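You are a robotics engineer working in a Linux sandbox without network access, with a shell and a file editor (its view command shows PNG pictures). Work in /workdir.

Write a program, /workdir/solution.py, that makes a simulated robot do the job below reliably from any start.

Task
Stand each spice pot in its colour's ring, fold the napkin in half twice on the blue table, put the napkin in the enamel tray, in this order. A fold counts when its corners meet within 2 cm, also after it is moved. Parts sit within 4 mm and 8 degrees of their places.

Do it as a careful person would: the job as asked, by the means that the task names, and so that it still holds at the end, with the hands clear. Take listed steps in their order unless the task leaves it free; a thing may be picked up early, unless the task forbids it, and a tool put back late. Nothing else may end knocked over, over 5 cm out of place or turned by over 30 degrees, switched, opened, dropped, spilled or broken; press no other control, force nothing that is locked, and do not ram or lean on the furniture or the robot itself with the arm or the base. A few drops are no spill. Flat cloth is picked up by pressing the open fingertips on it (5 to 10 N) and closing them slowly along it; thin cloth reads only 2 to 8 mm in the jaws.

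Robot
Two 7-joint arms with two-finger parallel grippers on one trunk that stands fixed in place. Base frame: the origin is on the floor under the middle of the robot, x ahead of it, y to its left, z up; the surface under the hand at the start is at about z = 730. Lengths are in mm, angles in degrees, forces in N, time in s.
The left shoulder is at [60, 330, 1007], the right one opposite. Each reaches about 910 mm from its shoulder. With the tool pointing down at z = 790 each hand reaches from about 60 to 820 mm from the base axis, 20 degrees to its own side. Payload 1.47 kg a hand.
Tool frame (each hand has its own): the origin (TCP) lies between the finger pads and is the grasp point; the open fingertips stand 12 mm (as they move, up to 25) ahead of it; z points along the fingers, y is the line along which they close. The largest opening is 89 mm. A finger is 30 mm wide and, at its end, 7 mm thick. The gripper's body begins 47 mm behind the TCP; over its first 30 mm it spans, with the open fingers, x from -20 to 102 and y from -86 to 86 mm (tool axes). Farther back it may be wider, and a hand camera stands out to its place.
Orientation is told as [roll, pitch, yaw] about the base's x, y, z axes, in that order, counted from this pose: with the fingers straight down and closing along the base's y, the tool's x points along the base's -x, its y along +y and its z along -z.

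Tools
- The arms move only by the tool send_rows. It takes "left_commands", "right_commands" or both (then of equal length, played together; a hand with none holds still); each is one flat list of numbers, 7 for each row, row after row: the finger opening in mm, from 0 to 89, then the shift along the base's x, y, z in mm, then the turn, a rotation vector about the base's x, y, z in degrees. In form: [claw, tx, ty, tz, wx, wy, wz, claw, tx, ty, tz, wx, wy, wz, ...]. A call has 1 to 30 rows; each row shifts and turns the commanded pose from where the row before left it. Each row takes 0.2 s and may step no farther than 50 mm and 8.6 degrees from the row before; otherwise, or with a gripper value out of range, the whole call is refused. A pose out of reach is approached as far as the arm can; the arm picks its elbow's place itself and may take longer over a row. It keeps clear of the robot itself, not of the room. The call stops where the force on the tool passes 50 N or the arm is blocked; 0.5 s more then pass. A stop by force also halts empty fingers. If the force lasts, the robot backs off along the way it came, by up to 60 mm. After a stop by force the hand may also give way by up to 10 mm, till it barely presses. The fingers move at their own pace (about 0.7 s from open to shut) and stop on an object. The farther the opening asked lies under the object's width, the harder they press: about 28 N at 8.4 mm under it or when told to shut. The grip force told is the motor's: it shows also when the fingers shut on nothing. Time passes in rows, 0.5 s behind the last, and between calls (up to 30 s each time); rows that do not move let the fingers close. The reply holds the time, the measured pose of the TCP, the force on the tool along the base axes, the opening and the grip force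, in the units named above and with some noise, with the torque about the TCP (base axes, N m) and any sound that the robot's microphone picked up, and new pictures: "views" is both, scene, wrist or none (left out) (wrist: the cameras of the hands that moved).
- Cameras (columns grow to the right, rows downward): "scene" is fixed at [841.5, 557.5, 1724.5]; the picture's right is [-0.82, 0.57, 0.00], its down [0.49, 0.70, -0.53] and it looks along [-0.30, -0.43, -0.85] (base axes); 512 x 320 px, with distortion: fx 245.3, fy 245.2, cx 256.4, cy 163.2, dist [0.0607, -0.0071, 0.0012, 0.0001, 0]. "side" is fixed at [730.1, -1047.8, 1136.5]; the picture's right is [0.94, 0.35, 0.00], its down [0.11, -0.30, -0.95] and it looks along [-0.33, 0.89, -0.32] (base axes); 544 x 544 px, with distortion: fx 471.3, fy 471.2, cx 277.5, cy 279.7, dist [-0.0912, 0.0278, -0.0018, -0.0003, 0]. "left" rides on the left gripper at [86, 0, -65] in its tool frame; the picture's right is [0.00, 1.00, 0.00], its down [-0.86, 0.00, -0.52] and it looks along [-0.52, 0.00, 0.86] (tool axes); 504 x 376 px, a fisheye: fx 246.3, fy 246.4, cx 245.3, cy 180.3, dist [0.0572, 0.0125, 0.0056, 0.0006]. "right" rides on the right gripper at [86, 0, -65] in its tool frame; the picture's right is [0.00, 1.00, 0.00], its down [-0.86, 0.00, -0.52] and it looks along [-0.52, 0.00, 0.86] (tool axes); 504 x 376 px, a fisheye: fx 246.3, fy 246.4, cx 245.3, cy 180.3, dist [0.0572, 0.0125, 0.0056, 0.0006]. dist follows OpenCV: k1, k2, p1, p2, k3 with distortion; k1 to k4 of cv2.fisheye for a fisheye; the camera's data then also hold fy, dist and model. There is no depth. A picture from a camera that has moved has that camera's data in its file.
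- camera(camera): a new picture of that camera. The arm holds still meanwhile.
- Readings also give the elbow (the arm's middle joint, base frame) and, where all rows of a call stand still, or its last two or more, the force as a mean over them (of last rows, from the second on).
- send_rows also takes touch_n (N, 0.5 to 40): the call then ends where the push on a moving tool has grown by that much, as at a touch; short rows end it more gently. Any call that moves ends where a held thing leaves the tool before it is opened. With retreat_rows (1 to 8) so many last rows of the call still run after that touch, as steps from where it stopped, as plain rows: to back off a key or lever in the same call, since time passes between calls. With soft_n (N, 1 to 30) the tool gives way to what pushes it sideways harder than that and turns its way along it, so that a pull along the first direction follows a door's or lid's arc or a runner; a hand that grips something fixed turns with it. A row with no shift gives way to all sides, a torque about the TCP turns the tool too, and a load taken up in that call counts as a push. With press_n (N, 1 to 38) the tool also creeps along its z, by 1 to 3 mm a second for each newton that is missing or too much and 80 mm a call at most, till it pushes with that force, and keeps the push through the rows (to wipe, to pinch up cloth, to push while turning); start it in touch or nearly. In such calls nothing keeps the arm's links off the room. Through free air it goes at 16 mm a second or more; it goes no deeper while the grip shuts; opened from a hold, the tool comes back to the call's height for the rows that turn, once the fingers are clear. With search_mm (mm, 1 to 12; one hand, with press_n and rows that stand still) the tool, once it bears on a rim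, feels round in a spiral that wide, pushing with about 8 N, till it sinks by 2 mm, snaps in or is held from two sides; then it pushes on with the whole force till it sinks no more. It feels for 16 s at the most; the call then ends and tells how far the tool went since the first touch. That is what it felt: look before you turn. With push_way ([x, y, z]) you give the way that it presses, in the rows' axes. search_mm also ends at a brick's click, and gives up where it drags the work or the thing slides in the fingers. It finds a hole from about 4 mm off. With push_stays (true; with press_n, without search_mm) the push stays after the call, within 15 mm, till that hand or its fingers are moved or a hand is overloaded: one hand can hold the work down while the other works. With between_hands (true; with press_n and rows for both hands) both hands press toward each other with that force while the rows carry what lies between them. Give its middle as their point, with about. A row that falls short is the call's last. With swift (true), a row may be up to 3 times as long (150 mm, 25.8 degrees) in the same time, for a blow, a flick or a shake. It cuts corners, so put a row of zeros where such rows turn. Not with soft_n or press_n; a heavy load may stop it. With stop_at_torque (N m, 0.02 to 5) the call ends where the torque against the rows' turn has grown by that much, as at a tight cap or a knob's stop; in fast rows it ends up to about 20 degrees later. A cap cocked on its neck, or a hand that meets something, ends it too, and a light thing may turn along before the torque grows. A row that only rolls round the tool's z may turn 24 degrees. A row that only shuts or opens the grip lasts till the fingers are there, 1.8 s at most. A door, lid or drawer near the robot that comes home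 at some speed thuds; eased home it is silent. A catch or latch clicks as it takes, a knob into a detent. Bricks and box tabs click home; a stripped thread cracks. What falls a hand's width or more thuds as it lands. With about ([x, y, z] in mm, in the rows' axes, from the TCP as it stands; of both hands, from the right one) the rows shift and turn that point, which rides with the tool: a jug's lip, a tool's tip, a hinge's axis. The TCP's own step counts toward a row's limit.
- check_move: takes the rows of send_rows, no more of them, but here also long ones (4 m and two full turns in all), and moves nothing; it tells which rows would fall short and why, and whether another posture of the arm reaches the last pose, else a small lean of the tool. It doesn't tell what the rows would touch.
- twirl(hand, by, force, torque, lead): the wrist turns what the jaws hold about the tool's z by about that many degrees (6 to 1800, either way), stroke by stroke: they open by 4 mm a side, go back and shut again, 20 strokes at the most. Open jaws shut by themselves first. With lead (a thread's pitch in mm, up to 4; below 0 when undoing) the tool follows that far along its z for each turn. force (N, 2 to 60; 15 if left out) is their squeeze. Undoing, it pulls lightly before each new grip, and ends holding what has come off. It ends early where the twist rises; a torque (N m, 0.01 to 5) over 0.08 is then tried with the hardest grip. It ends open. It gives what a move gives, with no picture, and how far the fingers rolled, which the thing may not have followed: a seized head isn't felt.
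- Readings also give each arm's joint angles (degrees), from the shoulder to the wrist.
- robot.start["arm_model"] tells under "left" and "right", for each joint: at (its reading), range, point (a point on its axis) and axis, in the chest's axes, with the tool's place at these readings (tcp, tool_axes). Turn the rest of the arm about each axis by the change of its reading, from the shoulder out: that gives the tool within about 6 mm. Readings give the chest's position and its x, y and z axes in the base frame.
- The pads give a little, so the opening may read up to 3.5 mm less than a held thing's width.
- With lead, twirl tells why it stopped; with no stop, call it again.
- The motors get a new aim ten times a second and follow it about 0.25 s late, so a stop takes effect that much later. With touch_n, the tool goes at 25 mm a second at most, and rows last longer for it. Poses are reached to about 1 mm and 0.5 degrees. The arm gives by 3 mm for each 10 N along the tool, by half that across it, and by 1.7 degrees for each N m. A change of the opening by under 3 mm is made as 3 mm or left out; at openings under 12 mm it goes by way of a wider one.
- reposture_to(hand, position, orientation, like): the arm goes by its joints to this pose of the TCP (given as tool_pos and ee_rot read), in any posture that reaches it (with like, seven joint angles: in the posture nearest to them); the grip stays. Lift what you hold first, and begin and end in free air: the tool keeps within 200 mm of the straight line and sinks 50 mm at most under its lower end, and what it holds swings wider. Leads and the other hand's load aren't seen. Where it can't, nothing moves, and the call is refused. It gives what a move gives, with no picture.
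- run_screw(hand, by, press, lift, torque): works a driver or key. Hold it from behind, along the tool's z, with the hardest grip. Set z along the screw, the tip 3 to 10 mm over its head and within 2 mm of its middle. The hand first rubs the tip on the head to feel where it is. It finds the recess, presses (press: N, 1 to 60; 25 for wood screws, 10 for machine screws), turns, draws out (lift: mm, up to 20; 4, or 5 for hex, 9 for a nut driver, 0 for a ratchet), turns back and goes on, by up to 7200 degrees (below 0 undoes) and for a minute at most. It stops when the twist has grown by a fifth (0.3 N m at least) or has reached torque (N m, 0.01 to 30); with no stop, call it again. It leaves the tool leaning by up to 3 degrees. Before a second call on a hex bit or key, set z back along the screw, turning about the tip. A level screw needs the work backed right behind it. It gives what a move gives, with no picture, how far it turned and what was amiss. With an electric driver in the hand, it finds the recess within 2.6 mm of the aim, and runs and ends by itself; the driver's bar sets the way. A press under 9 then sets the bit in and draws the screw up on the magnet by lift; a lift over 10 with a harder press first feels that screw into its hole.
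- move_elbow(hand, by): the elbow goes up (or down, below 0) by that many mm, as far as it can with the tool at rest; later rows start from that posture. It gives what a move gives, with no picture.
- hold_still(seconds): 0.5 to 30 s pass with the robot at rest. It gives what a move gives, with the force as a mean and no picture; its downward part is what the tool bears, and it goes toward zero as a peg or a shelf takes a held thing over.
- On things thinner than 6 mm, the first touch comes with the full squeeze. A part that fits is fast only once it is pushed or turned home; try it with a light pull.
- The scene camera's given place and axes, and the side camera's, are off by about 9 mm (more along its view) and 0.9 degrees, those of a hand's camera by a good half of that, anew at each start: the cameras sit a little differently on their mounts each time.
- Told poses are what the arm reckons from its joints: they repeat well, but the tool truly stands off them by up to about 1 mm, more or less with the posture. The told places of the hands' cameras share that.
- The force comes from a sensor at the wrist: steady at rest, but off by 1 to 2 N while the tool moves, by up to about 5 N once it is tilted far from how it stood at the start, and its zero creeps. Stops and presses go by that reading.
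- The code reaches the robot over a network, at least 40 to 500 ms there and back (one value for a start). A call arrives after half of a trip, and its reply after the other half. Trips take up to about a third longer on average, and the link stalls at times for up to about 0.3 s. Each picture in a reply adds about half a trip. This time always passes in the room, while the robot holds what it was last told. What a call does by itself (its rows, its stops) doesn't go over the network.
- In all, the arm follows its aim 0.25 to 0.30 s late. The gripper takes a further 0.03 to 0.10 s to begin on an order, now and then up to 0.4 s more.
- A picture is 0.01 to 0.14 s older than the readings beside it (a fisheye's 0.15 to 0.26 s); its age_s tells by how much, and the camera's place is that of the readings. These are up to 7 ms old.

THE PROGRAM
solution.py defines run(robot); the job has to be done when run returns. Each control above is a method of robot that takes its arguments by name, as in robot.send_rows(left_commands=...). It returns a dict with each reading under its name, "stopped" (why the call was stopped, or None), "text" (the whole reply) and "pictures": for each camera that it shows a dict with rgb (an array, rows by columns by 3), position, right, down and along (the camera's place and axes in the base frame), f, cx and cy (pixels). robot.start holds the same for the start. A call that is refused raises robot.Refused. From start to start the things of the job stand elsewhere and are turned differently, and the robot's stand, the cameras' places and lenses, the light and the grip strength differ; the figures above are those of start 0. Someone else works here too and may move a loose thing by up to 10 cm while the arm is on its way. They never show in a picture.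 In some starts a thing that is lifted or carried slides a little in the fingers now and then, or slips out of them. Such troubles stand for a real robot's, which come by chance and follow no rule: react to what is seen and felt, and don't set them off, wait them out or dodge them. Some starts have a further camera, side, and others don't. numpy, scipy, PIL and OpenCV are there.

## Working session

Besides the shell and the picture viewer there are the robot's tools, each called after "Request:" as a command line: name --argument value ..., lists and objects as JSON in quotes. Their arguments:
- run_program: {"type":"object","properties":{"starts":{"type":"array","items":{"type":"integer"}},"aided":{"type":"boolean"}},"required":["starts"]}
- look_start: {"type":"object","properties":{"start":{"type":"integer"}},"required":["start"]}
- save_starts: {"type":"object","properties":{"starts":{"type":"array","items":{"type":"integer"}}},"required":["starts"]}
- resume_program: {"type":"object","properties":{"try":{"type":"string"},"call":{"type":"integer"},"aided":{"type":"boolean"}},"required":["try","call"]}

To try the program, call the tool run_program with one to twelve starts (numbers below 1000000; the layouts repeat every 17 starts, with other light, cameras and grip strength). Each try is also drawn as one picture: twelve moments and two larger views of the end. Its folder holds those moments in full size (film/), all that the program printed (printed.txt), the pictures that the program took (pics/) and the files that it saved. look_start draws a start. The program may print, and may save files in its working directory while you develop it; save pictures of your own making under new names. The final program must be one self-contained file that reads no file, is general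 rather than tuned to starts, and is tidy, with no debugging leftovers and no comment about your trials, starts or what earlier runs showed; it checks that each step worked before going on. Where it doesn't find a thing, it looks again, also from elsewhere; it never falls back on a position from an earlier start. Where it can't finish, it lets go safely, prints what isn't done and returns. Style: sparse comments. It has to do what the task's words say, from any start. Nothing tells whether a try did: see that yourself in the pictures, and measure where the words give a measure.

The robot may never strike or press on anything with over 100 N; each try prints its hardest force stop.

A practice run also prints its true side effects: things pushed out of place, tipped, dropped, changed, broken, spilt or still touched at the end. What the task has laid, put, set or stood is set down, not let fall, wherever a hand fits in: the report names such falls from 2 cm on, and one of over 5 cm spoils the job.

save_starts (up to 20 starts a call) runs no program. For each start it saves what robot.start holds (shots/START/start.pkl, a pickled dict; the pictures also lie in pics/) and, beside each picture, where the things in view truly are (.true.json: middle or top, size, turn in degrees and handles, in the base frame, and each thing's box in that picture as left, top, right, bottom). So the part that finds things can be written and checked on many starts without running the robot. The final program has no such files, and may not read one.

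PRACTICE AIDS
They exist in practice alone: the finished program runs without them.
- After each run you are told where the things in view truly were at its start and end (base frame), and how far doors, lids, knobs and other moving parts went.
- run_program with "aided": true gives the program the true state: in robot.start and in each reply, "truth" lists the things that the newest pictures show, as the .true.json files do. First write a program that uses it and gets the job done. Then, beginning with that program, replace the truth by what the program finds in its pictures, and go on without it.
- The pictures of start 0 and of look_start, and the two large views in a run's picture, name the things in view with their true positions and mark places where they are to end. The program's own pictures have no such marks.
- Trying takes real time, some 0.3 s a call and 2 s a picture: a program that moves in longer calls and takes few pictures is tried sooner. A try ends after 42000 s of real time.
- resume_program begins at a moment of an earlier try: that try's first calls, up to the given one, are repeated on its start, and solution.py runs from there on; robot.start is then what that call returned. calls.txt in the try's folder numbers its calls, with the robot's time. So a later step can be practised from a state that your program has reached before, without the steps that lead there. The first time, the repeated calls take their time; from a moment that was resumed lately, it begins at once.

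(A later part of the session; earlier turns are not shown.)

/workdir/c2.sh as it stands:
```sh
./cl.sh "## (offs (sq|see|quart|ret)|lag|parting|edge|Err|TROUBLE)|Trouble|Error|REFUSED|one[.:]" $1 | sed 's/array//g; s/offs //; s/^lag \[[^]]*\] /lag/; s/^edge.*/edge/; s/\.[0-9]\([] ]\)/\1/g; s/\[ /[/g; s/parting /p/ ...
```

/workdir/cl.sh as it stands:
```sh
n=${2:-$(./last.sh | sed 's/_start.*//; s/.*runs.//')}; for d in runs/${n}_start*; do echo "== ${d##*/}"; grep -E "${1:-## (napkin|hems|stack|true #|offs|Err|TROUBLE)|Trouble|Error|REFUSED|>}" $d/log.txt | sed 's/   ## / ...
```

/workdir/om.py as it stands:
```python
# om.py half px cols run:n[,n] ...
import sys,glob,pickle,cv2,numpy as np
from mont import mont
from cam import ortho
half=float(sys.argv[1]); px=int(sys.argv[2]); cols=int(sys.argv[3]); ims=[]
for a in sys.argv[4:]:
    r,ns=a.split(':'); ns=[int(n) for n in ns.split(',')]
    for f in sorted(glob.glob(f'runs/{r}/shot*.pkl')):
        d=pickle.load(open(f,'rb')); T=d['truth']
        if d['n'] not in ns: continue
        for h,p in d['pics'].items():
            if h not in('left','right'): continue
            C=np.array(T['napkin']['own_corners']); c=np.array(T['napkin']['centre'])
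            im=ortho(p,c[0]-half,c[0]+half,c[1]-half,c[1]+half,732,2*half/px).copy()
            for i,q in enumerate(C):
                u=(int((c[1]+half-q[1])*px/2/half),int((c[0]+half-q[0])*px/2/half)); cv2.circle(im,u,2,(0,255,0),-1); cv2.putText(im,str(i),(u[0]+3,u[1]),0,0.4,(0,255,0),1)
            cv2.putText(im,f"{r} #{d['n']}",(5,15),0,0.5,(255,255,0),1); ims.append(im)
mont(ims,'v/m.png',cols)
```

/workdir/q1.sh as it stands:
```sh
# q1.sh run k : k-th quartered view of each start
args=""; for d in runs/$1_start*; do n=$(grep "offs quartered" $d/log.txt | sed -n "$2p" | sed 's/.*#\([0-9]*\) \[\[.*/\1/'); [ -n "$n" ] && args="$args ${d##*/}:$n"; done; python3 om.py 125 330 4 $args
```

Request:
run_program --starts '[740,741,742,743,744,745,746,747,748,749,750,751]' --aided true

```text
start 740: the program ran to its end; ended at 399 s after 217 calls; force stops 0; side effects: none; picture: runs/129_start740/film.png
truly, at the start (base frame, mm): spice stand middle [365.0, -83.0, 743.0], turned -75.0 degrees; salt pot middle [629.0, -449.0, 758.0], turned 20.0 degrees; pepper pot middle [495.0, -322.0, 758.0], turned -151.0 degrees; chilli pot middle [564.0, -317.0, 758.0], turned -179.0 degrees; turmeric pot middle [564.0, -450.0, 758.0], turned -147.0 degrees; coriander pot middle [709.0, -468.0, 758.0], turned 117.0 degrees; cumin pot middle [386.0, -358.0, 758.0], turned 105.0 degrees; ginger pot middle [588.0, -542.0, 758.0], turned -155.0 degrees; cloves pot middle [785.0, -541.0, 758.0], turned -26.0 degrees; napkin middle [664.0, 390.0, 749.0], its own corners [[614.0, 502.0, 735.0], [529.0, 312.0, 735.0], [691.0, 260.0, 735.0], [785.0, 460.0, 735.0]], 39% lying open; blue table top [640.0, 45.0, 730.0], turned -90.0 degrees; linen tray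 top [666.0, 388.0, 734.0], turned -107.0 degrees; folded teal t-shirt middle [778.0, -262.0, 761.0], turned -89.0 degrees; folded teal t-shirt middle [789.0, -269.0, 740.0], turned -91.0 degrees; yellow t-shirt middle [730.0, 53.0, 763.0], its own corners (two of the hem, then the upper outer ends) [[677.0, -26.0, 732.0], [657.0, 149.0, 735.0], [725.0, 120.0, 731.0], [733.0, 31.0, 731.0]], the middle of its top edge [747.0, 117.0, 732.0], 18% lying open; enamel tray middle [666.0, 388.0, 742.0], turned -107.0 degrees
truly, at the end (base frame, mm): spice stand middle [364.0, -121.0, 743.0], turned -77.0 degrees; salt pot middle [629.0, -449.0, 758.0], turned 20.0 degrees; pepper pot middle [495.0, -322.0, 758.0], turned -151.0 degrees; chilli pot middle [564.0, -317.0, 758.0], turned -179.0 degrees; turmeric pot middle [564.0, -450.0, 758.0], turned -147.0 degrees; coriander pot middle [709.0, -468.0, 758.0], turned 117.0 degrees; cumin pot middle [386.0, -358.0, 758.0], turned 105.0 degrees; ginger pot middle [588.0, -542.0, 758.0], turned -155.0 degrees; cloves pot middle [785.0, -541.0, 758.0], turned -26.0 degrees; napkin middle [665.0, 389.0, 740.0], its own corners [[724.0, 290.0, 737.0], [717.0, 289.0, 737.0], [713.0, 287.0, 735.0], [716.0, 292.0, 735.0]], 26% lying open; blue table top [640.0, 45.0, 730.0], turned -90.0 degrees; linen tray top [663.0, 387.0, 734.0], turned -108.0 degrees; inner sleeve middle [470.0, -665.0, 767.0], turned 0.0 degrees; enamel tray middle [663.0, 387.0, 742.0], turned -108.0 degrees

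start 741: the program ran to its end; ended at 779 s after 390 calls; force stops 0; side effects: none; picture: runs/129_start741/film.png
truly, at the start (base frame, mm): spice stand middle [487.0, -155.0, 743.0], turned 67.0 degrees; salt pot middle [493.0, -525.0, 758.0], turned -35.0 degrees; pepper pot middle [563.0, -297.0, 758.0], turned -160.0 degrees; chilli pot middle [433.0, -417.0, 758.0], turned 91.0 degrees; turmeric pot middle [613.0, -416.0, 758.0], turned 52.0 degrees; coriander pot middle [672.0, -536.0, 758.0], turned 140.0 degrees; cumin pot middle [825.0, -444.0, 758.0], turned -40.0 degrees; ginger pot middle [737.0, -421.0, 758.0], turned 19.0 degrees; cloves pot middle [504.0, -387.0, 758.0], turned -124.0 degrees; napkin middle [450.0, 314.0, 749.0], its own corners [[403.0, 427.0, 735.0], [314.0, 239.0, 735.0], [474.0, 184.0, 735.0], [573.0, 381.0, 735.0]], 39% lying open; blue table top [640.0, 45.0, 730.0], turned -90.0 degrees; linen tray top [452.0, 312.0, 734.0], turned -109.0 degrees; enamel tray middle [452.0, 312.0, 742.0], turned -109.0 degrees; folded teal t-shirt middle [778.0, -262.0, 761.0], turned -89.0 degrees; folded teal t-shirt middle [789.0, -269.0, 740.0], turned -91.0 degrees; yellow t-shirt middle [730.0, 53.0, 763.0], its own corners (two of the hem, then the upper outer ends) [[677.0, -26.0, 732.0], [657.0, 149.0, 735.0], [725.0, 120.0, 731.0], [733.0, 31.0, 731.0]], the middle of its top edge [747.0, 117.0, 732.0], 18% lying open
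truly, at the end (base frame, mm): spice stand middle [487.0, -155.0, 743.0], turned 67.0 degrees; salt pot middle [493.0, -525.0, 758.0], turned -35.0 degrees; pepper pot middle [563.0, -297.0, 758.0], turned -160.0 degrees; chilli pot middle [433.0, -417.0, 758.0], turned 91.0 degrees; turmeric pot middle [613.0, -416.0, 758.0], turned 52.0 degrees; coriander pot middle [672.0, -536.0, 758.0], turned 140.0 degrees; cumin pot middle [825.0, -444.0, 758.0], turned -40.0 degrees; ginger pot middle [737.0, -421.0, 758.0], turned 19.0 degrees; cloves pot middle [504.0, -387.0, 758.0], turned -124.0 degrees; napkin middle [456.0, 319.0, 739.0], its own corners [[487.0, 211.0, 735.0], [508.0, 207.0, 738.0], [496.0, 216.0, 743.0], [494.0, 223.0, 735.0]], 27% lying open; blue table top [640.0, 45.0, 730.0], turned -90.0 degrees; linen tray top [451.0, 312.0, 734.0], turned -109.0 degrees; enamel tray middle [451.0, 312.0, 742.0], turned -109.0 degrees; inner sleeve middle [470.0, -665.0, 767.0], turned 0.0 degrees

start 742: the program ran to its end; ended at 425 s after 205 calls; force stops 0; side effects: none; picture: runs/129_start742/film.png
truly, at the start (base frame, mm): spice stand middle [595.0, -375.0, 743.0], turned -90.0 degrees; salt pot middle [752.0, -620.0, 758.0], turned -123.0 degrees; pepper pot middle [365.0, -244.0, 758.0], turned -104.0 degrees; chilli pot middle [606.0, -520.0, 758.0], turned 17.0 degrees; turmeric pot middle [734.0, -553.0, 758.0], turned 53.0 degrees; coriander pot middle [649.0, -611.0, 758.0], turned 162.0 degrees; cumin pot middle [360.0, -448.0, 758.0], turned 61.0 degrees; ginger pot middle [509.0, -485.0, 758.0], turned 86.0 degrees; cloves pot middle [585.0, -646.0, 758.0], turned 98.0 degrees; napkin middle [527.0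, 268.0, 749.0], its own corners [[471.0, 377.0, 735.0], [397.0, 182.0, 735.0], [561.0, 140.0, 735.0], [643.0, 345.0, 735.0]], 39% lying open; blue table top [690.0, -55.0, 730.0], turned -90.0 degrees; linen tray top [529.0, 266.0, 734.0], turned -104.0 degrees; enamel tray middle [529.0, 266.0, 742.0], turned -104.0 degrees; inner sleeve middle [520.0, -765.0, 767.0], turned 0.0 degrees; flame spreader middle [505.0, -860.0, 743.0], turned 0.0 degrees; yellow t-shirt middle [780.0, -47.0, 763.0], its own corners (two of the hem, then the upper outer ends) [[727.0, -126.0, 732.0], [707.0, 49.0, 735.0], [775.0, 20.0, 731.0], [783.0, -69.0, 731.0]], the middle of its top edge [797.0, 17.0, 732.0], 18% lying open
truly, at the end (base frame, mm): spice stand middle [595.0, -375.0, 743.0], turned -90.0 degrees; salt pot middle [752.0, -620.0, 758.0], turned -123.0 degrees; pepper pot middle [365.0, -244.0, 758.0], turned -104.0 degrees; chilli pot middle [606.0, -520.0, 758.0], turned 17.0 degrees; turmeric pot middle [734.0, -553.0, 758.0], turned 53.0 degrees; coriander pot middle [649.0, -611.0, 758.0], turned 162.0 degrees; cumin pot middle [360.0, -448.0, 758.0], turned 61.0 degrees; ginger pot middle [509.0, -485.0, 758.0], turned 86.0 degrees; cloves pot middle [585.0, -646.0, 758.0], turned 98.0 degrees; napkin middle [523.0, 268.0, 739.0], its own corners [[584.0, 178.0, 737.0], [573.0, 166.0, 736.0], [577.0, 169.0, 735.0], [580.0, 172.0, 735.0]], 26% lying open; blue table top [690.0, -55.0, 730.0], turned -90.0 degrees; linen tray top [528.0, 266.0, 734.0], turned -105.0 degrees; enamel tray middle [528.0, 266.0, 742.0], turned -105.0 degrees
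truly, parts that move: door lever turns from 0 (shut) to 40 (open) degrees: -0 at the start, -0 to -0 on the way, -0 at the end

start 743: the program ran to its end; ended at 400 s after 203 calls; force stops 0; side effects: none; picture: runs/129_start743/film.png
truly, at the start (base frame, mm): spice stand middle [512.0, -254.0, 743.0], turned 102.0 degrees; salt pot middle [549.0, -406.0, 758.0], turned 82.0 degrees; pepper pot middle [543.0, -460.0, 758.0], turned 177.0 degrees; chilli pot middle [603.0, -410.0, 758.0], turned 174.0 degrees; turmeric pot middle [553.0, -550.0, 758.0], turned 121.0 degrees; coriander pot middle [692.0, -162.0, 758.0], turned -168.0 degrees; cumin pot middle [686.0, -345.0, 758.0], turned 179.0 degrees; ginger pot middle [694.0, -509.0, 758.0], turned 121.0 degrees; cloves pot middle [712.0, -441.0, 758.0], turned 38.0 degrees; napkin middle [657.0, 420.0, 749.0], its own corners [[624.0, 538.0, 735.0], [513.0, 362.0, 735.0], [665.0, 288.0, 735.0], [787.0, 473.0, 735.0]], 39% lying open; blue table top [740.0, 45.0, 730.0], turned -90.0 degrees; linen tray top [659.0, 418.0, 734.0], turned -116.0 degrees; inner sleeve middle [570.0, -665.0, 767.0], turned 0.0 degrees; flame spreader middle [555.0, -760.0, 743.0], turned 0.0 degrees
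truly, at the end (base frame, mm): spice stand middle [512.0, -254.0, 743.0], turned 102.0 degrees; salt pot middle [549.0, -406.0, 758.0], turned 82.0 degrees; pepper pot middle [543.0, -460.0, 758.0], turned 177.0 degrees; chilli pot middle [603.0, -410.0, 758.0], turned 174.0 degrees; turmeric pot middle [553.0, -550.0, 758.0], turned 121.0 degrees; coriander pot middle [692.0, -162.0, 758.0], turned -168.0 degrees; cumin pot middle [686.0, -345.0, 758.0], turned 179.0 degrees; ginger pot middle [694.0, -509.0, 758.0], turned 121.0 degrees; cloves pot middle [712.0, -441.0, 758.0], turned 38.0 degrees; napkin middle [653.0, 419.0, 739.0], its own corners [[691.0, 315.0, 736.0], [682.0, 311.0, 736.0], [674.0, 309.0, 736.0], [681.0, 306.0, 735.0]], 26% lying open; blue table top [740.0, 45.0, 730.0], turned -90.0 degrees; linen tray top [661.0, 416.0, 734.0], turned -115.0 degrees; enamel tray middle [661.0, 416.0, 742.0], turned -115.0 degrees; inner sleeve middle [570.0, -665.0, 767.0], turned 0.0 degrees

start 744: the program ran to its end; ended at 455 s after 212 calls; force stops 1, the hardest at 102 N; side effects: none; picture: runs/129_start744/film.png
truly, at the start (base frame, mm): spice stand middle [417.0, -263.0, 743.0], turned -81.0 degrees; salt pot middle [539.0, -377.0, 758.0], turned 176.0 degrees; pepper pot middle [856.0, -465.0, 758.0], turned 2.0 degrees; chilli pot middle [788.0, -598.0, 758.0], turned 139.0 degrees; turmeric pot middle [568.0, -492.0, 758.0], turned 66.0 degrees; coriander pot middle [636.0, -505.0, 758.0], turned 23.0 degrees; cumin pot middle [630.0, -433.0, 758.0], turned 44.0 degrees; ginger pot middle [567.0, -432.0, 758.0], turned -78.0 degrees; cloves pot middle [570.0, -147.0, 758.0], turned -159.0 degrees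; napkin middle [519.0, 296.0, 749.0], its own corners [[436.0, 386.0, 735.0], [416.0, 179.0, 735.0], [586.0, 182.0, 735.0], [610.0, 402.0, 735.0]], 39% lying open; blue table top [690.0, -5.0, 730.0], turned -90.0 degrees; linen tray top [521.0, 295.0, 734.0], turned -88.0 degrees; enamel tray middle [521.0, 295.0, 742.0], turned -88.0 degrees; yellow t-shirt middle [780.0, 3.0, 763.0], its own corners (two of the hem, then the upper outer ends) [[727.0, -76.0, 732.0], [707.0, 99.0, 735.0], [775.0, 70.0, 731.0], [783.0, -19.0, 731.0]], the middle of its top edge [797.0, 67.0, 732.0], 18% lying open
truly, at the end (base frame, mm): spice stand middle [417.0, -263.0, 743.0], turned -81.0 degrees; salt pot middle [539.0, -377.0, 758.0], turned 176.0 degrees; pepper pot middle [856.0, -465.0, 758.0], turned 2.0 degrees; chilli pot middle [788.0, -598.0, 758.0], turned 139.0 degrees; turmeric pot middle [568.0, -492.0, 758.0], turned 66.0 degrees; coriander pot middle [636.0, -505.0, 758.0], turned 23.0 degrees; cumin pot middle [630.0, -433.0, 758.0], turned 44.0 degrees; ginger pot middle [567.0, -432.0, 758.0], turned -78.0 degrees; cloves pot middle [549.0, -194.0, 745.0], turned -178.0 degrees; napkin middle [520.0, 300.0, 741.0], its own corners [[609.0, 233.0, 739.0], [602.0, 225.0, 736.0], [601.0, 215.0, 735.0], [603.0, 223.0, 735.0]], 25% lying open; blue table top [690.0, -5.0, 730.0], turned -90.0 degrees; linen tray top [521.0, 294.0, 734.0], turned -89.0 degrees; enamel tray middle [521.0, 294.0, 742.0], turned -89.0 degrees; inner sleeve middle [520.0, -715.0, 767.0], turned 0.0 degrees

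start 745: the program ran to its end; ended at 413 s after 213 calls; force stops 0; side effects: none; picture: runs/129_start745/film.png
truly, at the start (base frame, mm): spice stand middle [465.0, -260.0, 743.0], turned 150.0 degrees; salt pot middle [462.0, -659.0, 758.0], turned -158.0 degrees; pepper pot middle [386.0, -478.0, 758.0], turned -132.0 degrees; chilli pot middle [533.0, -596.0, 758.0], turned -97.0 degrees; turmeric pot middle [460.0, -597.0, 758.0], turned 39.0 degrees; coriander pot middle [786.0, -590.0, 758.0], turned 30.0 degrees; cumin pot middle [587.0, -623.0, 758.0], turned 132.0 degrees; ginger pot middle [628.0, -682.0, 758.0], turned 129.0 degrees; cloves pot middle [640.0, -557.0, 758.0], turned 179.0 degrees; napkin middle [691.0, 187.0, 749.0], its own corners [[624.0, 290.0, 735.0], [571.0, 88.0, 735.0], [738.0, 64.0, 735.0], [799.0, 276.0, 735.0]], 39% lying open; blue table top [690.0, -105.0, 730.0], turned -90.0 degrees; linen tray top [693.0, 186.0, 734.0], turned -98.0 degrees; inner sleeve middle [520.0, -815.0, 767.0], turned 0.0 degrees; enamel tray middle [693.0, 186.0, 742.0], turned -98.0 degrees; yellow t-shirt middle [780.0, -97.0, 763.0], its own corners (two of the hem, then the upper outer ends) [[727.0, -176.0, 732.0], [707.0, -1.0, 735.0], [775.0, -30.0, 731.0], [783.0, -119.0, 731.0]], the middle of its top edge [797.0, -33.0, 732.0], 18% lying open
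truly, at the end (base frame, mm): spice stand middle [465.0, -260.0, 743.0], turned 150.0 degrees; salt pot middle [462.0, -659.0, 758.0], turned -158.0 degrees; pepper pot middle [386.0, -478.0, 758.0], turned -132.0 degrees; chilli pot middle [533.0, -596.0, 758.0], turned -97.0 degrees; turmeric pot middle [460.0, -597.0, 758.0], turned 39.0 degrees; coriander pot middle [786.0, -590.0, 758.0], turned 30.0 degrees; cumin pot middle [587.0, -623.0, 758.0], turned 132.0 degrees; ginger pot middle [628.0, -682.0, 758.0], turned 129.0 degrees; cloves pot middle [640.0, -557.0, 758.0], turned 179.0 degrees; napkin middle [688.0, 190.0, 739.0], its own corners [[758.0, 100.0, 739.0], [750.0, 95.0, 739.0], [755.0, 94.0, 739.0], [759.0, 104.0, 735.0]], 25% lying open; blue table top [690.0, -105.0, 730.0], turned -90.0 degrees; linen tray top [691.0, 186.0, 734.0], turned -99.0 degrees
truly, parts that move: door lever turns from 0 (shut) to 40 (open) degrees: -0 at the start, -0 to -0 on the way, -0 at the end

start 746: the program ran to its end; ended at 446 s after 215 calls; force stops 0; side effects: none; picture: runs/129_start746/film.png
truly, at the start (base frame, mm): spice stand middle [650.0, -391.0, 743.0], turned -77.0 degrees; salt pot middle [413.0, -524.0, 758.0], turned 95.0 degrees; pepper pot middle [519.0, -329.0, 758.0], turned -123.0 degrees; chilli pot middle [714.0, -636.0, 758.0], turned 126.0 degrees; turmeric pot middle [543.0, -541.0, 758.0], turned 133.0 degrees; coriander pot middle [630.0, -660.0, 758.0], turned -19.0 degrees; cumin pot middle [616.0, -544.0, 758.0], turned 2.0 degrees; ginger pot middle [800.0, -594.0, 758.0], turned -154.0 degrees; cloves pot middle [716.0, -559.0, 758.0], turned 58.0 degrees; napkin middle [636.0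, 306.0, 749.0], its own corners [[569.0, 408.0, 735.0], [516.0, 207.0, 735.0], [684.0, 183.0, 735.0], [744.0, 395.0, 735.0]], 39% lying open; blue table top [740.0, -55.0, 730.0], turned -90.0 degrees; linen tray top [638.0, 304.0, 734.0], turned -98.0 degrees; enamel tray middle [638.0, 304.0, 742.0], turned -98.0 degrees; yellow t-shirt middle [830.0, -47.0, 763.0], its own corners (two of the hem, then the upper outer ends) [[777.0, -126.0, 732.0], [757.0, 49.0, 735.0], [825.0, 20.0, 731.0], [833.0, -69.0, 731.0]], the middle of its top edge [847.0, 17.0, 732.0], 18% lying open
truly, at the end (base frame, mm): spice stand middle [650.0, -391.0, 743.0], turned -77.0 degrees; salt pot middle [413.0, -524.0, 758.0], turned 95.0 degrees; pepper pot middle [519.0, -329.0, 758.0], turned -123.0 degrees; chilli pot middle [714.0, -636.0, 758.0], turned 126.0 degrees; turmeric pot middle [543.0, -541.0, 758.0], turned 133.0 degrees; coriander pot middle [630.0, -660.0, 758.0], turned -19.0 degrees; cumin pot middle [616.0, -544.0, 758.0], turned 2.0 degrees; ginger pot middle [800.0, -594.0, 758.0], turned -154.0 degrees; cloves pot middle [716.0, -559.0, 758.0], turned 58.0 degrees; napkin middle [635.0, 308.0, 739.0], its own corners [[709.0, 223.0, 741.0], [701.0, 218.0, 743.0], [703.0, 216.0, 743.0], [703.0, 220.0, 735.0]], 26% lying open; blue table top [740.0, -55.0, 730.0], turned -90.0 degrees; linen tray top [638.0, 305.0, 734.0], turned -98.0 degrees; enamel tray middle [638.0, 305.0, 742.0], turned -98.0 degrees; door lever middle [59.0, 732.0, 1021.0], turned to -0.0 degrees (shut 0.0, open 40.0)
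truly, parts that move: door lever turns from 0 (shut) to 40 (open) degrees: -0 at the start, -0 to -0 on the way, -0 at the end

start 747: the program ran to its end; ended at 433 s after 199 calls; force stops 0; side effects: none; picture: runs/129_start747/film.png
truly, at the start (base frame, mm): spice stand middle [515.0, -252.0, 743.0], turned -7.0 degrees; salt pot middle [471.0, -522.0, 758.0], turned 3.0 degrees; pepper pot middle [625.0, -544.0, 758.0], turned 117.0 degrees; chilli pot middle [393.0, -359.0, 758.0], turned -164.0 degrees; turmeric pot middle [545.0, -506.0, 758.0], turned -131.0 degrees; coriander pot middle [652.0, -609.0, 758.0], turned 18.0 degrees; cumin pot middle [405.0, -569.0, 758.0], turned -68.0 degrees; ginger pot middle [550.0, -565.0, 758.0], turned 7.0 degrees; cloves pot middle [822.0, -533.0, 758.0], turned 72.0 degrees; napkin middle [525.0, 279.0, 749.0], its own corners [[441.0, 368.0, 735.0], [423.0, 161.0, 735.0], [593.0, 166.0, 735.0], [615.0, 386.0, 735.0]], 39% lying open; blue table top [640.0, -55.0, 730.0], turned -90.0 degrees; linen tray top [527.0, 278.0, 734.0], turned -88.0 degrees; inner sleeve middle [470.0, -765.0, 767.0], turned 0.0 degrees; flame spreader middle [455.0, -860.0, 743.0], turned 0.0 degrees; outer sleeve middle [580.0, -795.0, 764.0], turned 0.0 degrees; filler cap middle [480.0, -940.0, 740.0], turned 0.0 degrees
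truly, at the end (base frame, mm): spice stand middle [515.0, -252.0, 743.0], turned -7.0 degrees; salt pot middle [471.0, -522.0, 758.0], turned 3.0 degrees; pepper pot middle [625.0, -544.0, 758.0], turned 117.0 degrees; chilli pot middle [393.0, -359.0, 758.0], turned -164.0 degrees; turmeric pot middle [545.0, -506.0, 758.0], turned -131.0 degrees; coriander pot middle [652.0, -609.0, 758.0], turned 18.0 degrees; cumin pot middle [405.0, -569.0, 758.0], turned -68.0 degrees; ginger pot middle [550.0, -565.0, 758.0], turned 7.0 degrees; cloves pot middle [822.0, -533.0, 758.0], turned 72.0 degrees; napkin middle [530.0, 283.0, 740.0], its own corners [[617.0, 211.0, 739.0], [615.0, 208.0, 738.0], [622.0, 213.0, 739.0], [621.0, 219.0, 735.0]], 25% lying open; blue table top [640.0, -55.0, 730.0], turned -90.0 degrees; linen tray top [528.0, 278.0, 734.0], turned -88.0 degrees; enamel tray middle [528.0, 278.0, 742.0], turned -88.0 degrees
truly, parts that move: door lever turns from 0 (shut) to 40 (open) degrees: -0 at the start, -0 to -0 on the way, -0 at the end

start 748: the program ran to its end; ended at 372 s after 203 calls; force stops 0; side effects: none; picture: runs/129_start748/film.png
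truly, at the start (base frame, mm): spice stand middle [447.0, -171.0, 743.0], turned -123.0 degrees; salt pot middle [770.0, -473.0, 758.0], turned 158.0 degrees; pepper pot middle [609.0, -325.0, 758.0], turned -73.0 degrees; chilli pot middle [518.0, -535.0, 758.0], turned -17.0 degrees; turmeric pot middle [613.0, -380.0, 758.0], turned -84.0 degrees; coriander pot middle [519.0, -387.0, 758.0], turned -47.0 degrees; cumin pot middle [634.0, -497.0, 758.0], turned -143.0 degrees; ginger pot middle [623.0, -446.0, 758.0], turned 89.0 degrees; cloves pot middle [365.0, -483.0, 758.0], turned 134.0 degrees; napkin middle [670.0, 318.0, 749.0], its own corners [[560.0, 372.0, 735.0], [618.0, 172.0, 735.0], [775.0, 237.0, 735.0], [717.0, 450.0, 735.0]], 39% lying open; blue table top [640.0, -5.0, 730.0], turned -90.0 degrees; linen tray top [673.0, 318.0, 734.0], turned -67.0 degrees; folded teal t-shirt middle [778.0, -312.0, 761.0], turned -89.0 degrees; folded teal t-shirt middle [789.0, -319.0, 740.0], turned -91.0 degrees; yellow t-shirt middle [730.0, 3.0, 763.0], its own corners (two of the hem, then the upper outer ends) [[677.0, -76.0, 732.0], [657.0, 99.0, 735.0], [725.0, 70.0, 731.0], [733.0, -19.0, 731.0]], the middle of its top edge [747.0, 67.0, 732.0], 18% lying open; enamel tray middle [673.0, 318.0, 742.0], turned -67.0 degrees
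truly, at the end (base frame, mm): spice stand middle [447.0, -171.0, 743.0], turned -123.0 degrees; salt pot middle [770.0, -473.0, 758.0], turned 158.0 degrees; pepper pot middle [609.0, -325.0, 758.0], turned -73.0 degrees; chilli pot middle [518.0, -535.0, 758.0], turned -17.0 degrees; turmeric pot middle [613.0, -380.0, 758.0], turned -84.0 degrees; coriander pot middle [519.0, -387.0, 758.0], turned -47.0 degrees; cumin pot middle [634.0, -497.0, 758.0], turned -143.0 degrees; ginger pot middle [623.0, -446.0, 758.0], turned 89.0 degrees; cloves pot middle [365.0, -483.0, 758.0], turned 134.0 degrees; napkin middle [665.0, 316.0, 740.0], its own corners [[765.0, 269.0, 748.0], [757.0, 256.0, 741.0], [763.0, 257.0, 741.0], [765.0, 265.0, 735.0]], 25% lying open; blue table top [640.0, -5.0, 730.0], turned -90.0 degrees; linen tray top [672.0, 317.0, 734.0], turned -67.0 degrees; inner sleeve middle [470.0, -715.0, 767.0], turned 0.0 degrees; enamel tray middle [672.0, 317.0, 742.0], turned -67.0 degrees

start 749: the program ran to its end; ended at 466 s after 211 calls; force stops 0; side effects: none; picture: runs/129_start749/film.png
truly, at the start (base frame, mm): spice stand middle [430.0, -190.0, 743.0], turned -162.0 degrees; salt pot middle [369.0, -513.0, 758.0], turned 169.0 degrees; pepper pot middle [512.0, -602.0, 758.0], turned 67.0 degrees; chilli pot middle [677.0, -535.0, 758.0], turned 113.0 degrees; turmeric pot middle [590.0, -491.0, 758.0], turned 59.0 degrees; coriander pot middle [648.0, -642.0, 758.0], turned 180.0 degrees; cumin pot middle [545.0, -371.0, 758.0], turned -108.0 degrees; ginger pot middle [601.0, -375.0, 758.0], turned 157.0 degrees; cloves pot middle [387.0, -441.0, 758.0], turned -31.0 degrees; napkin middle [481.0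, 248.0, 749.0], its own corners [[373.0, 306.0, 735.0], [423.0, 103.0, 735.0], [582.0, 163.0, 735.0], [532.0, 378.0, 735.0]], 39% lying open; blue table top [640.0, -55.0, 730.0], turned -90.0 degrees; linen tray top [484.0, 248.0, 734.0], turned -69.0 degrees; inner sleeve middle [470.0, -765.0, 767.0], turned 0.0 degrees; enamel tray middle [484.0, 248.0, 742.0], turned -69.0 degrees; flame spreader middle [455.0, -860.0, 743.0], turned 0.0 degrees; outer sleeve middle [580.0, -795.0, 764.0], turned 0.0 degrees
truly, at the end (base frame, mm): spice stand middle [430.0, -190.0, 743.0], turned -162.0 degrees; salt pot middle [369.0, -513.0, 758.0], turned 169.0 degrees; pepper pot middle [512.0, -602.0, 758.0], turned 67.0 degrees; chilli pot middle [677.0, -535.0, 758.0], turned 113.0 degrees; turmeric pot middle [590.0, -491.0, 758.0], turned 59.0 degrees; coriander pot middle [648.0, -642.0, 758.0], turned 180.0 degrees; cumin pot middle [545.0, -371.0, 758.0], turned -108.0 degrees; ginger pot middle [601.0, -375.0, 758.0], turned 157.0 degrees; cloves pot middle [387.0, -441.0, 758.0], turned -31.0 degrees; napkin middle [480.0, 255.0, 739.0], its own corners [[588.0, 220.0, 739.0], [587.0, 216.0, 739.0], [588.0, 213.0, 739.0], [587.0, 225.0, 735.0]], 25% lying open; blue table top [640.0, -55.0, 730.0], turned -90.0 degrees; linen tray top [484.0, 248.0, 734.0], turned -69.0 degrees; enamel tray middle [484.0, 248.0, 742.0], turned -69.0 degrees
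truly, parts that move: door lever turns from 0 (shut) to 40 (open) degrees: -0 at the start, -0 to -0 on the way, -0 at the end

start 750: the program ran to its end; ended at 466 s after 217 calls; force stops 0; side effects: none; picture: runs/129_start750/film.png
truly, at the start (base frame, mm): spice stand middle [514.0, -298.0, 743.0], turned 176.0 degrees; salt pot middle [367.0, -503.0, 758.0], turned -76.0 degrees; pepper pot middle [532.0, -655.0, 758.0], turned 164.0 degrees; chilli pot middle [541.0, -731.0, 758.0], turned -15.0 degrees; turmeric pot middle [614.0, -700.0, 758.0], turned -127.0 degrees; coriander pot middle [454.0, -649.0, 758.0], turned 37.0 degrees; cumin pot middle [535.0, -518.0, 758.0], turned -99.0 degrees; ginger pot middle [603.0, -558.0, 758.0], turned 146.0 degrees; cloves pot middle [541.0, -454.0, 758.0], turned 142.0 degrees; napkin middle [522.0, 131.0, 749.0], its own corners [[462.0, 237.0, 735.0], [395.0, 40.0, 735.0], [561.0, 4.0, 735.0], [635.0, 212.0, 735.0]], 39% lying open; blue table top [640.0, -155.0, 730.0], turned -90.0 degrees; linen tray top [524.0, 129.0, 734.0], turned -102.0 degrees; enamel tray middle [524.0, 129.0, 742.0], turned -102.0 degrees; yellow t-shirt middle [730.0, -147.0, 763.0], its own corners (two of the hem, then the upper outer ends) [[677.0, -226.0, 732.0], [657.0, -51.0, 735.0], [725.0, -80.0, 731.0], [733.0, -169.0, 731.0]], the middle of its top edge [747.0, -83.0, 732.0], 18% lying open; folded teal t-shirt middle [778.0, -462.0, 761.0], turned -89.0 degrees
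truly, at the end (base frame, mm): spice stand middle [514.0, -298.0, 743.0], turned 176.0 degrees; salt pot middle [367.0, -503.0, 758.0], turned -76.0 degrees; pepper pot middle [532.0, -655.0, 758.0], turned 164.0 degrees; chilli pot middle [541.0, -731.0, 758.0], turned -15.0 degrees; turmeric pot middle [614.0, -700.0, 758.0], turned -127.0 degrees; coriander pot middle [454.0, -649.0, 758.0], turned 37.0 degrees; cumin pot middle [535.0, -518.0, 758.0], turned -99.0 degrees; ginger pot middle [603.0, -558.0, 758.0], turned 146.0 degrees; cloves pot middle [541.0, -454.0, 758.0], turned 142.0 degrees; napkin middle [523.0, 132.0, 740.0], its own corners [[587.0, 42.0, 741.0], [583.0, 38.0, 741.0], [591.0, 38.0, 741.0], [595.0, 44.0, 735.0]], 25% lying open; blue table top [640.0, -155.0, 730.0], turned -90.0 degrees; linen tray top [523.0, 129.0, 734.0], turned -102.0 degrees; enamel tray middle [523.0, 129.0, 742.0], turned -102.0 degrees

start 751: the program ran to its end; ended at 1649 s after 690 calls; force stops 0; side effects: none; picture: runs/129_start751/film.png
truly, at the start (base frame, mm): spice stand middle [390.0, -183.0, 743.0], turned 6.0 degrees; salt pot middle [488.0, -391.0, 758.0], turned -141.0 degrees; pepper pot middle [768.0, -523.0, 758.0], turned 43.0 degrees; chilli pot middle [565.0, -371.0, 758.0], turned 77.0 degrees; turmeric pot middle [519.0, -450.0, 758.0], turned -23.0 degrees; coriander pot middle [756.0, -445.0, 758.0], turned 155.0 degrees; cumin pot middle [599.0, -298.0, 758.0], turned 87.0 degrees; ginger pot middle [693.0, -508.0, 758.0], turned -118.0 degrees; cloves pot middle [334.0, -470.0, 758.0], turned 138.0 degrees; napkin middle [630.0, 366.0, 749.0], its own corners [[510.0, 392.0, 735.0], [613.0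, 211.0, 735.0], [750.0, 311.0, 735.0], [644.0, 505.0, 735.0]], 40% lying open; blue table top [640.0, 45.0, 730.0], turned -90.0 degrees; linen tray top [632.0, 366.0, 734.0], turned -53.0 degrees
truly, at the end (base frame, mm): spice stand middle [390.0, -183.0, 743.0], turned 6.0 degrees; salt pot middle [488.0, -391.0, 758.0], turned -141.0 degrees; pepper pot middle [768.0, -523.0, 758.0], turned 43.0 degrees; chilli pot middle [565.0, -371.0, 758.0], turned 77.0 degrees; turmeric pot middle [519.0, -450.0, 758.0], turned -23.0 degrees; coriander pot middle [756.0, -445.0, 758.0], turned 155.0 degrees; cumin pot middle [599.0, -298.0, 758.0], turned 87.0 degrees; ginger pot middle [693.0, -508.0, 758.0], turned -118.0 degrees; cloves pot middle [334.0, -470.0, 758.0], turned 138.0 degrees; napkin middle [411.0, 86.0, 732.0], its own corners [[576.0, -91.0, 731.0], [567.0, 228.0, 748.0], [258.0, 258.0, 731.0], [284.0, -40.0, 733.0]], 96% lying open; blue table top [640.0, 45.0, 730.0], turned -90.0 degrees; linen tray top [632.0, 368.0, 734.0], turned -53.0 degrees; inner sleeve middle [470.0, -665.0, 767.0], turned 0.0 degrees; enamel tray middle [632.0, 368.0, 742.0], turned -53.0 degrees
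```

```bash
cd /workdir && ./c2.sh 129; echo; grep -n -B3 -A3 -i "force" runs/129_start744/log.txt | cut -c1-260 | head -30
```

```text
== 129_start740; edge; square_up #130 [[332,-1,0],[334,3,0]] max 477; p[1 10] 0; p[1 1] 0; see_half #151 [[5,-12,1],[1,-2,0]] max 344; lag[14 45] [4 1] 4; 168 reposture_to REFUSED it found no way there; nothing moved; p[1 6] 0; quartered #174 [[8,0,3],[2,-2,1],[1,-4,1]] max 9; p[8. 2.] 0; quartered #204 [[2,-8,2],[-2,-1,2],[-5,1,1]] max 11; return_tray #216 [[8,-2,2],[1,-3,2],[-3,-5,0]] max 12; Done.; 
== 129_start741; edge; square_up #125 [[331,-11,0],[336,-4,5]] max 478; p[1 12] 0; p[0 1] 0; see_half #146 [[6,-15,1],[3,-5,3]] max 345; lag[9 36. ] [-0 -13] -19; lag[9 48] [-0 -0] -3; p[5 4] 0; quartered #170 [[7,0,15],[7,5,0],[2,-7,1]] max 17; p[21 0] 0; quartered #200 [[12,-6,3],[9,-1,1],[-9,1,3]] max 22; Trouble: the napkin's corners have drifted apart in the tray; edge; square_up #302 [[-19,333,0],[-15,328,0]] max 477; p[-0 13] 0; p[-1 1] 0; see_half #323 [[3,333,0],[-4,333,5]] max 347; lag[5 53] [-4 8] 6; lag[12 43. ] [2 -2] -3; p[13 1] 0; quartered #347 [[7,-13,2],[27,-7,4],[16,-11,7]] max 28; p[5 15] 0; quartered #377 [[-14,0,0],[-7,-21,3],[-5,-6,8]] max 22; return_tray #389 [[-7,-12,0],[14,-16,3],[2,-7,8]] max 22; Done.; 
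== 129_start742; edge; square_up #117 [[333,-8,0],[333,-1,4]] max 479; p[1 13] 0; p[-0 1] 0; see_half #138 [[4,-16,1],[2,-3,1]] max 345; lag[4 49] [-5 4] 2; lag[9 45] [-0 -4] -1; p[0. 19] 2; quartered #162 [[6,18,4],[-1,-8,1],[0,-5,1]] max 27; p[13 1] 0; quartered #192 [[7,-1,2],[-9,4,1],[-5,1,0]] max 17; return_tray #204 [[4,6,2],[-7,-6,1],[-3,-3,0]] max 16; Done.; 
== 129_start743; edge; square_up #111 [[330,-9,0],[335,-4,0]] max 477; p[0 15] 0; p[1 0] 0; see_half #132 [[3,-14,-1],[0,4,1]] max 342; lag[18. 39] [8. 1] -6; lag[11 34] [1 -5] -9; lag[10 36] [0 -5] -9; lag[9 38] [-0 -1] -10; p[5 12] 5; quartered #160 [[-1,6,2],[2,2,0],[-4,-4,0]] max 11; p[16 1] 0; quartered #190 [[13,-4,1],[4,2,1],[-2,7,0]] max 19; return_tray #202 [[10,9,1],[1,5,1],[-7,3,1]] max 18; Done.; 
== 129_start744; edge; square_up #101 [[331,-9,0],[326,3,0]] max 475; Trouble: a hand could not get over the napkin; square_up #124 [[334,2,0],[335,5,0]] max 479; p[1 14] 0; p[1. 0] 0; see_half #145 [[6,-16,1],[2,-6,0]] max 347; lag[13 37] [3 -13] -12; lag[9 45. ] [-0 -3] -6; p[1. 4] 0; quartered #169 [[13,1,3],[7,-1,0],[3,-9,0]] max 14; p[16 1] 0; quartered #199 [[11,-5,4],[2,0,1],[-8,0,0]] max 20; return_tray #211 [[6,10,4],[-1,2,1],[-2,-8,0]] max 20; Done.; 
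== 129_start745; edge; square_up #125 [[333,-6,0],[336,-4,8]] max 481; p[1 16] 0; p[0 1] 0; see_half #146 [[5,-18,-1],[0,-9,9]] max 348; lag[-1 55] [-11 6] 10; lag[7 53] [-2 -2. ] 4; p[2. 1] 0; quartered #170 [[3,-12,5],[0,-10,4],[-1,-12,3]] max 13; p[4 2] 0; quartered #200 [[-4,0,4],[-11,6,4],[-10,1,4]] max 13; return_tray #212 [[-1,-4,4],[-9,-9,4],[-4,-10,4]] max 13; Done.; 
== 129_start746; edge; square_up #127 [[337,-7,2],[337,-1,10]] max 481; p[0 9] 0; p[-0 1] 0; see_half #148 [[3,-12,1],[3,1,14]] max 341; lag[10 36] [0 -5] -10; lag[8 40] [-1 -0] -11; p[1 8] 0; quartered #172 [[5,3,6],[0,-3,6],[4,-5,6]] max 9; p[9 1] 0; quartered #202 [[4,-5,6],[-3,1,7],[-5,-2,7]] max 10; return_tray #214 [[6,3,6],[-2,-2,8],[0,-4,8]] max 10; Done.; 
== 129_start747; edge; square_up #111 [[334,-5,0],[336,4,10]] max 480; p[1 16] 0; p[1. 1] 0; see_half #132 [[6,-18,0],[5,-3,10]] max 345; lag[-2 52] [-12 8] 8; lag[13 43] [3 -4] 1; p[8 2] 0; quartered #156 [[-3,-10,3],[-3,-12,2],[4,-6,3]] max 13; p[4 4. ] 0; quartered #186 [[-8,3,3],[-12,5,2],[-6,-1,3]] max 13; return_tray #198 [[-4,-8,4],[-6,-11,3],[1,-6,4]] max 13; Done.; 
== 129_start748; edge; square_up #111 [[326,-10,0],[328,4,13]] max 468; p[1. 11] 0; p[0 1] 0; see_half #132 [[1,-11,2],[2,-2,10]] max 343; lag[3 43] [-6 -4. ] -6; lag[6. 60] [-4. 6] 7; lag[7 48] [-2 -6] -6; lag[9 63] [-0 10] 8; p[3 15. ] 1; quartered #160 [[-1,4,11],[-6,-6,5],[1,-5,5]] max 13; p[14 1] 0; quartered #190 [[2,-2,10],[-9,9,6],[-7,2,5]] max 16; return_tray #202 [[0,4,13],[-8,-9,6],[-2,-8,6]] max 17; Done.; 
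== 129_start749; edge; square_up #125 [[334,-4,0],[339,0,12]] max 481; p[0 15] 0; p[0 0] 0; see_half #146 [[6,-17,1],[1,-5,15]] max 346; lag[7. 43] [-3. -3] -6; p[2 0] 0; quartered #168 [[-2,-13,2],[2,-6,3],[2,-11,2]] max 13; p[6 1] 0; quartered #198 [[-5,-1,3],[-8,1,4],[-12,0,3]] max 12; return_tray #210 [[1,-5,4],[0,-9,4],[1,-12,4]] max 13; Done.; 
== 129_start750; edge; square_up #125 [[331,-3,0],[338,2,8]] max 478; p[-0 10. ] 0; p[0 1] 0; see_half #146 [[4,-13,1],[1,-3,11]] max 344; lag[9 47] [-0 -7] -6; lag[1 68] [-8 15] 20; lag[12 51] [2 -12] -2; lag[6 63] [-3 0] 6; p[5 6] 0; quartered #174 [[-4,-3,7],[-2,-6,7],[-2,-6,6]] max 9; p[7 6. ] 0; quartered #204 [[-5,7,6],[-10,9,6],[-7,1,6]] max 15; return_tray #216 [[-8,-2,6],[-12,-6,6],[-4,-6,6]] max 15; Done.; 
== 129_start751; edge; square_up #125 [[334,-10,0],[335,-6,1]] max 482; p[1 17] 0; p[1 0] 0; see_half #146 [[7,-19,-1],[4,-6,3]] max 348; lag[16 45] [6 -3] -3; lag[8 53] [-1 9] 1; lag[9. 46] [-1. -2] -4; p[34 0] 1; quartered #172 [[-117,119,16],[11,-7,1],[4,-7,0]] max 180; Trouble: the second fold's corners do not meet; edge; edge; edge; edge; edge; square_up #316 [[5,-341,0],[-8,-321,0]] max 478; p[1 1] 0; p[1 2] 0; see_half #337 [[-1,-343,1],[15,-319,-1]] max 343; lag[9 46] [-0 -6] -10; lag[9. 50] [-1. -6] -9; lag[11 55] [1 -19] -6; lag[8 75] [-1 34] 15; p[9 60] 11; quartered #365 [[40,-22,-1],[39,-32,-1],[28,-35,-2]] max 50; Trouble: the second fold's corners do not meet; edge; edge; edge; edge; Trouble: the napkin slipped from the fingers; edge; Trouble: the hands were stopped while carrying the napkin; edge; edge; edge; edge; edge; edge; edge; edge; edge; Trouble: the napkin could not be spread out; return_tray #689 [[292,-51,-2],[283,268,15],[-26,298,-2]] max 472; Not done: the napkin is not folded in the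 tray: the napkin could not be spread out; 
73-61 send  33s t126  |l [325 475 840] y-90 F[0 0 0] gap2.1 g28 T[-10 -40   0] |r [325 292 837] y90 F[0 0 0] gap2.1 g28 T[ 20 -10  20]
74-62 send  38s t129  |l [ 355  362 1085] y-90 F[0 0 0] gap2.1 g28 T[  0 -10   0] |r [ 355  128 1085] y90 F[0 0 0] gap2.1 g28 T[-10  10  20]
75-63 send  26s t131  |l [ 264  152 1081] y-90 F[0 0 0] gap2.1 g28 T[-20  30 -10] |r [ 266  -83 1081] y90 F[0 0 0] gap2.1 g28 T[ 20 -10  10]
76:64 send touch_n=2 29s t134 stopped in row 9 (right hand): the force on the tool changed |l [ 264  172 1081] y-90 F[ 0 -1  0] gap2.1 g28 T[-10   0   0] |r [ 265 -103 1081] y90 F[0 1 0] gap2.1 g28 T[  0 -20  10]
77-65 send  56s t139  |l [608 170 786] y-90 F[0 0 0] gap2.1 g28 T[-30  20 -10] |r [ 607 -101  786] y90 F[0 0 0] gap2.1 g29 T[-10 -30  20]
78-66 send  14s t140  |l [616 170 770] y-90 F[ 0 -1  6] gap2.1 g28 T[ 0 80  0] |r [ 615 -101  767] y90 F[0 0 1] gap2.1 g28 T[-60 -30  20]
79-67 send  24s t142  |l [616 170 771] y-90 F[0 0 0] gap49.9 g0 T[-40  30   0] |r [ 615 -101  767] y90 F[0 0 0] gap49.7 g0 T[ 0 30  0]
--
97-82 send  25s t173  |l [394 216 760] y-96 F[0 0 0] gap2.1 g28 T[30 70  0] |r [363 -90 759] y84 F[0 0 0] gap2.1 g28 T[ 20 -10   0]
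98-83 send  26s t176  |l [521 198 955] y-93 F[0 0 0] gap2.1 g28 T[-60 -50 -10] |r [ 506 -100  956] y87 F[0 0 0] gap2.1 g28 T[ 40  40 -10]
99-84 send  29s t178  |l [ 667  184 1074] y-90 F[ 0  0 -1] gap2.1 g27 T[-30  30 -10] |r [ 664 -114 1074] y90 F[0 0 0] gap2.1 g28 T[ 10 -20 -20]
100:85 send touch_n=2 36s t180 stopped in row 5 (left hand): the force on the tool changed  |l [ 666  192 1075] y-90 F[ 0 -2  0] gap2.1 g28 T[-40  50 -10] |r [ 664 -123 1074] y90 F[0 2 0] gap2.1 g28 T[ 20  40 -10]
101-86 send  75s t184  |l [332 192 785] y-90 F[0 0 0] gap2.1 g27 T[-40  70 -20] |r [ 331 -121  786] y90 F[0 0 0] gap2.1 g28 T[ 10   0 -20]
102-87 send  28s t186  |l [338 190 756] y-90 F[-1  1  4] gap2.1 g28 T[-60  20 -20] |r [ 337 -121  757] y90 F[0 0 0] gap2.1 g28 T[ 30 -20 -10]
103-88 send press_n=8 20s t188  |l [338 190 756] y-90 F[-5  3 19] gap2.1 g28 T[-80 100 -40] |r [ 338 -120  756] y90 F[-2 -1 12] gap2.1 g28 T[-50  80 -10]
--
119-98 repo  6s t206  |l [587 180 894] y-90 F[0 0 0] gap88.3 g0 q[ 17  19  -1 105   1  56 105] e289
120-99 repo  6s t209  |r [ 584 -183  895] y89 F[0 0 0] gap42.1 g0 q[ 16  18   0 106   0  56 106] e-292
121-100 send  3s t210  |l [586 180 866] y-90 F[0 0 0] gap24.4 g0 T[-30  50   0] |r [ 583 -121  866] y90 F[0 0 0] gap23.9 g0 T[ 10 -10   0]
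122:101 send  8s t212 stopped in row 3 (right hand): the force on the tool passed  |l [586 180 762] y-90 F[1 0 0] gap24.4 g0 T[-50 100  10] |r [ 579 -126  757] y90 F[1 0 1] gap24.4 g0 T[-60 130   0]
123-     > stops so far: 1, the hardest at 102 N
124-   ## offs square_up #101 [[331, -9, 0], [326, 3, 0]] max 475
125-Trouble: a hand could not get over the napkin
--
196-     > stops so far: 1, the hardest at 102 N
197-133 send  16s t278  |l [535 190 932] y-90 F[0 0 0] gap2.1 g28 T[-40  40   0] |r [ 535 -118  930] y90 F[0 0 0] gap2.1 g27 T[20  0 10]
198-     > stops so far: 1, the hardest at 102 N
199:134 send touch_n=2 13s t279 stopped in row 3 (right hand): the force on the tool changed |l [534 192 931] y-90 F[ 0 -1  0] gap2.1 g28 T[-50  70   0] |r [ 534 -121  930] y90 F[0 2 0] gap2.1 g28 T[40 10 10]
200-     > stops so far: 1, the hardest at 102 N
201-135 send  31s t283  |l [345 190 784] y-90 F[0 0 0] gap2.1 g28 T[-40  70  10] |r [ 344 -121  785] y90 F[0 0 0] gap2.1 g29 T[-20  30  10]
```

```bash
cd /workdir && ./q1.sh 129 1
```

```text
(no output)
```

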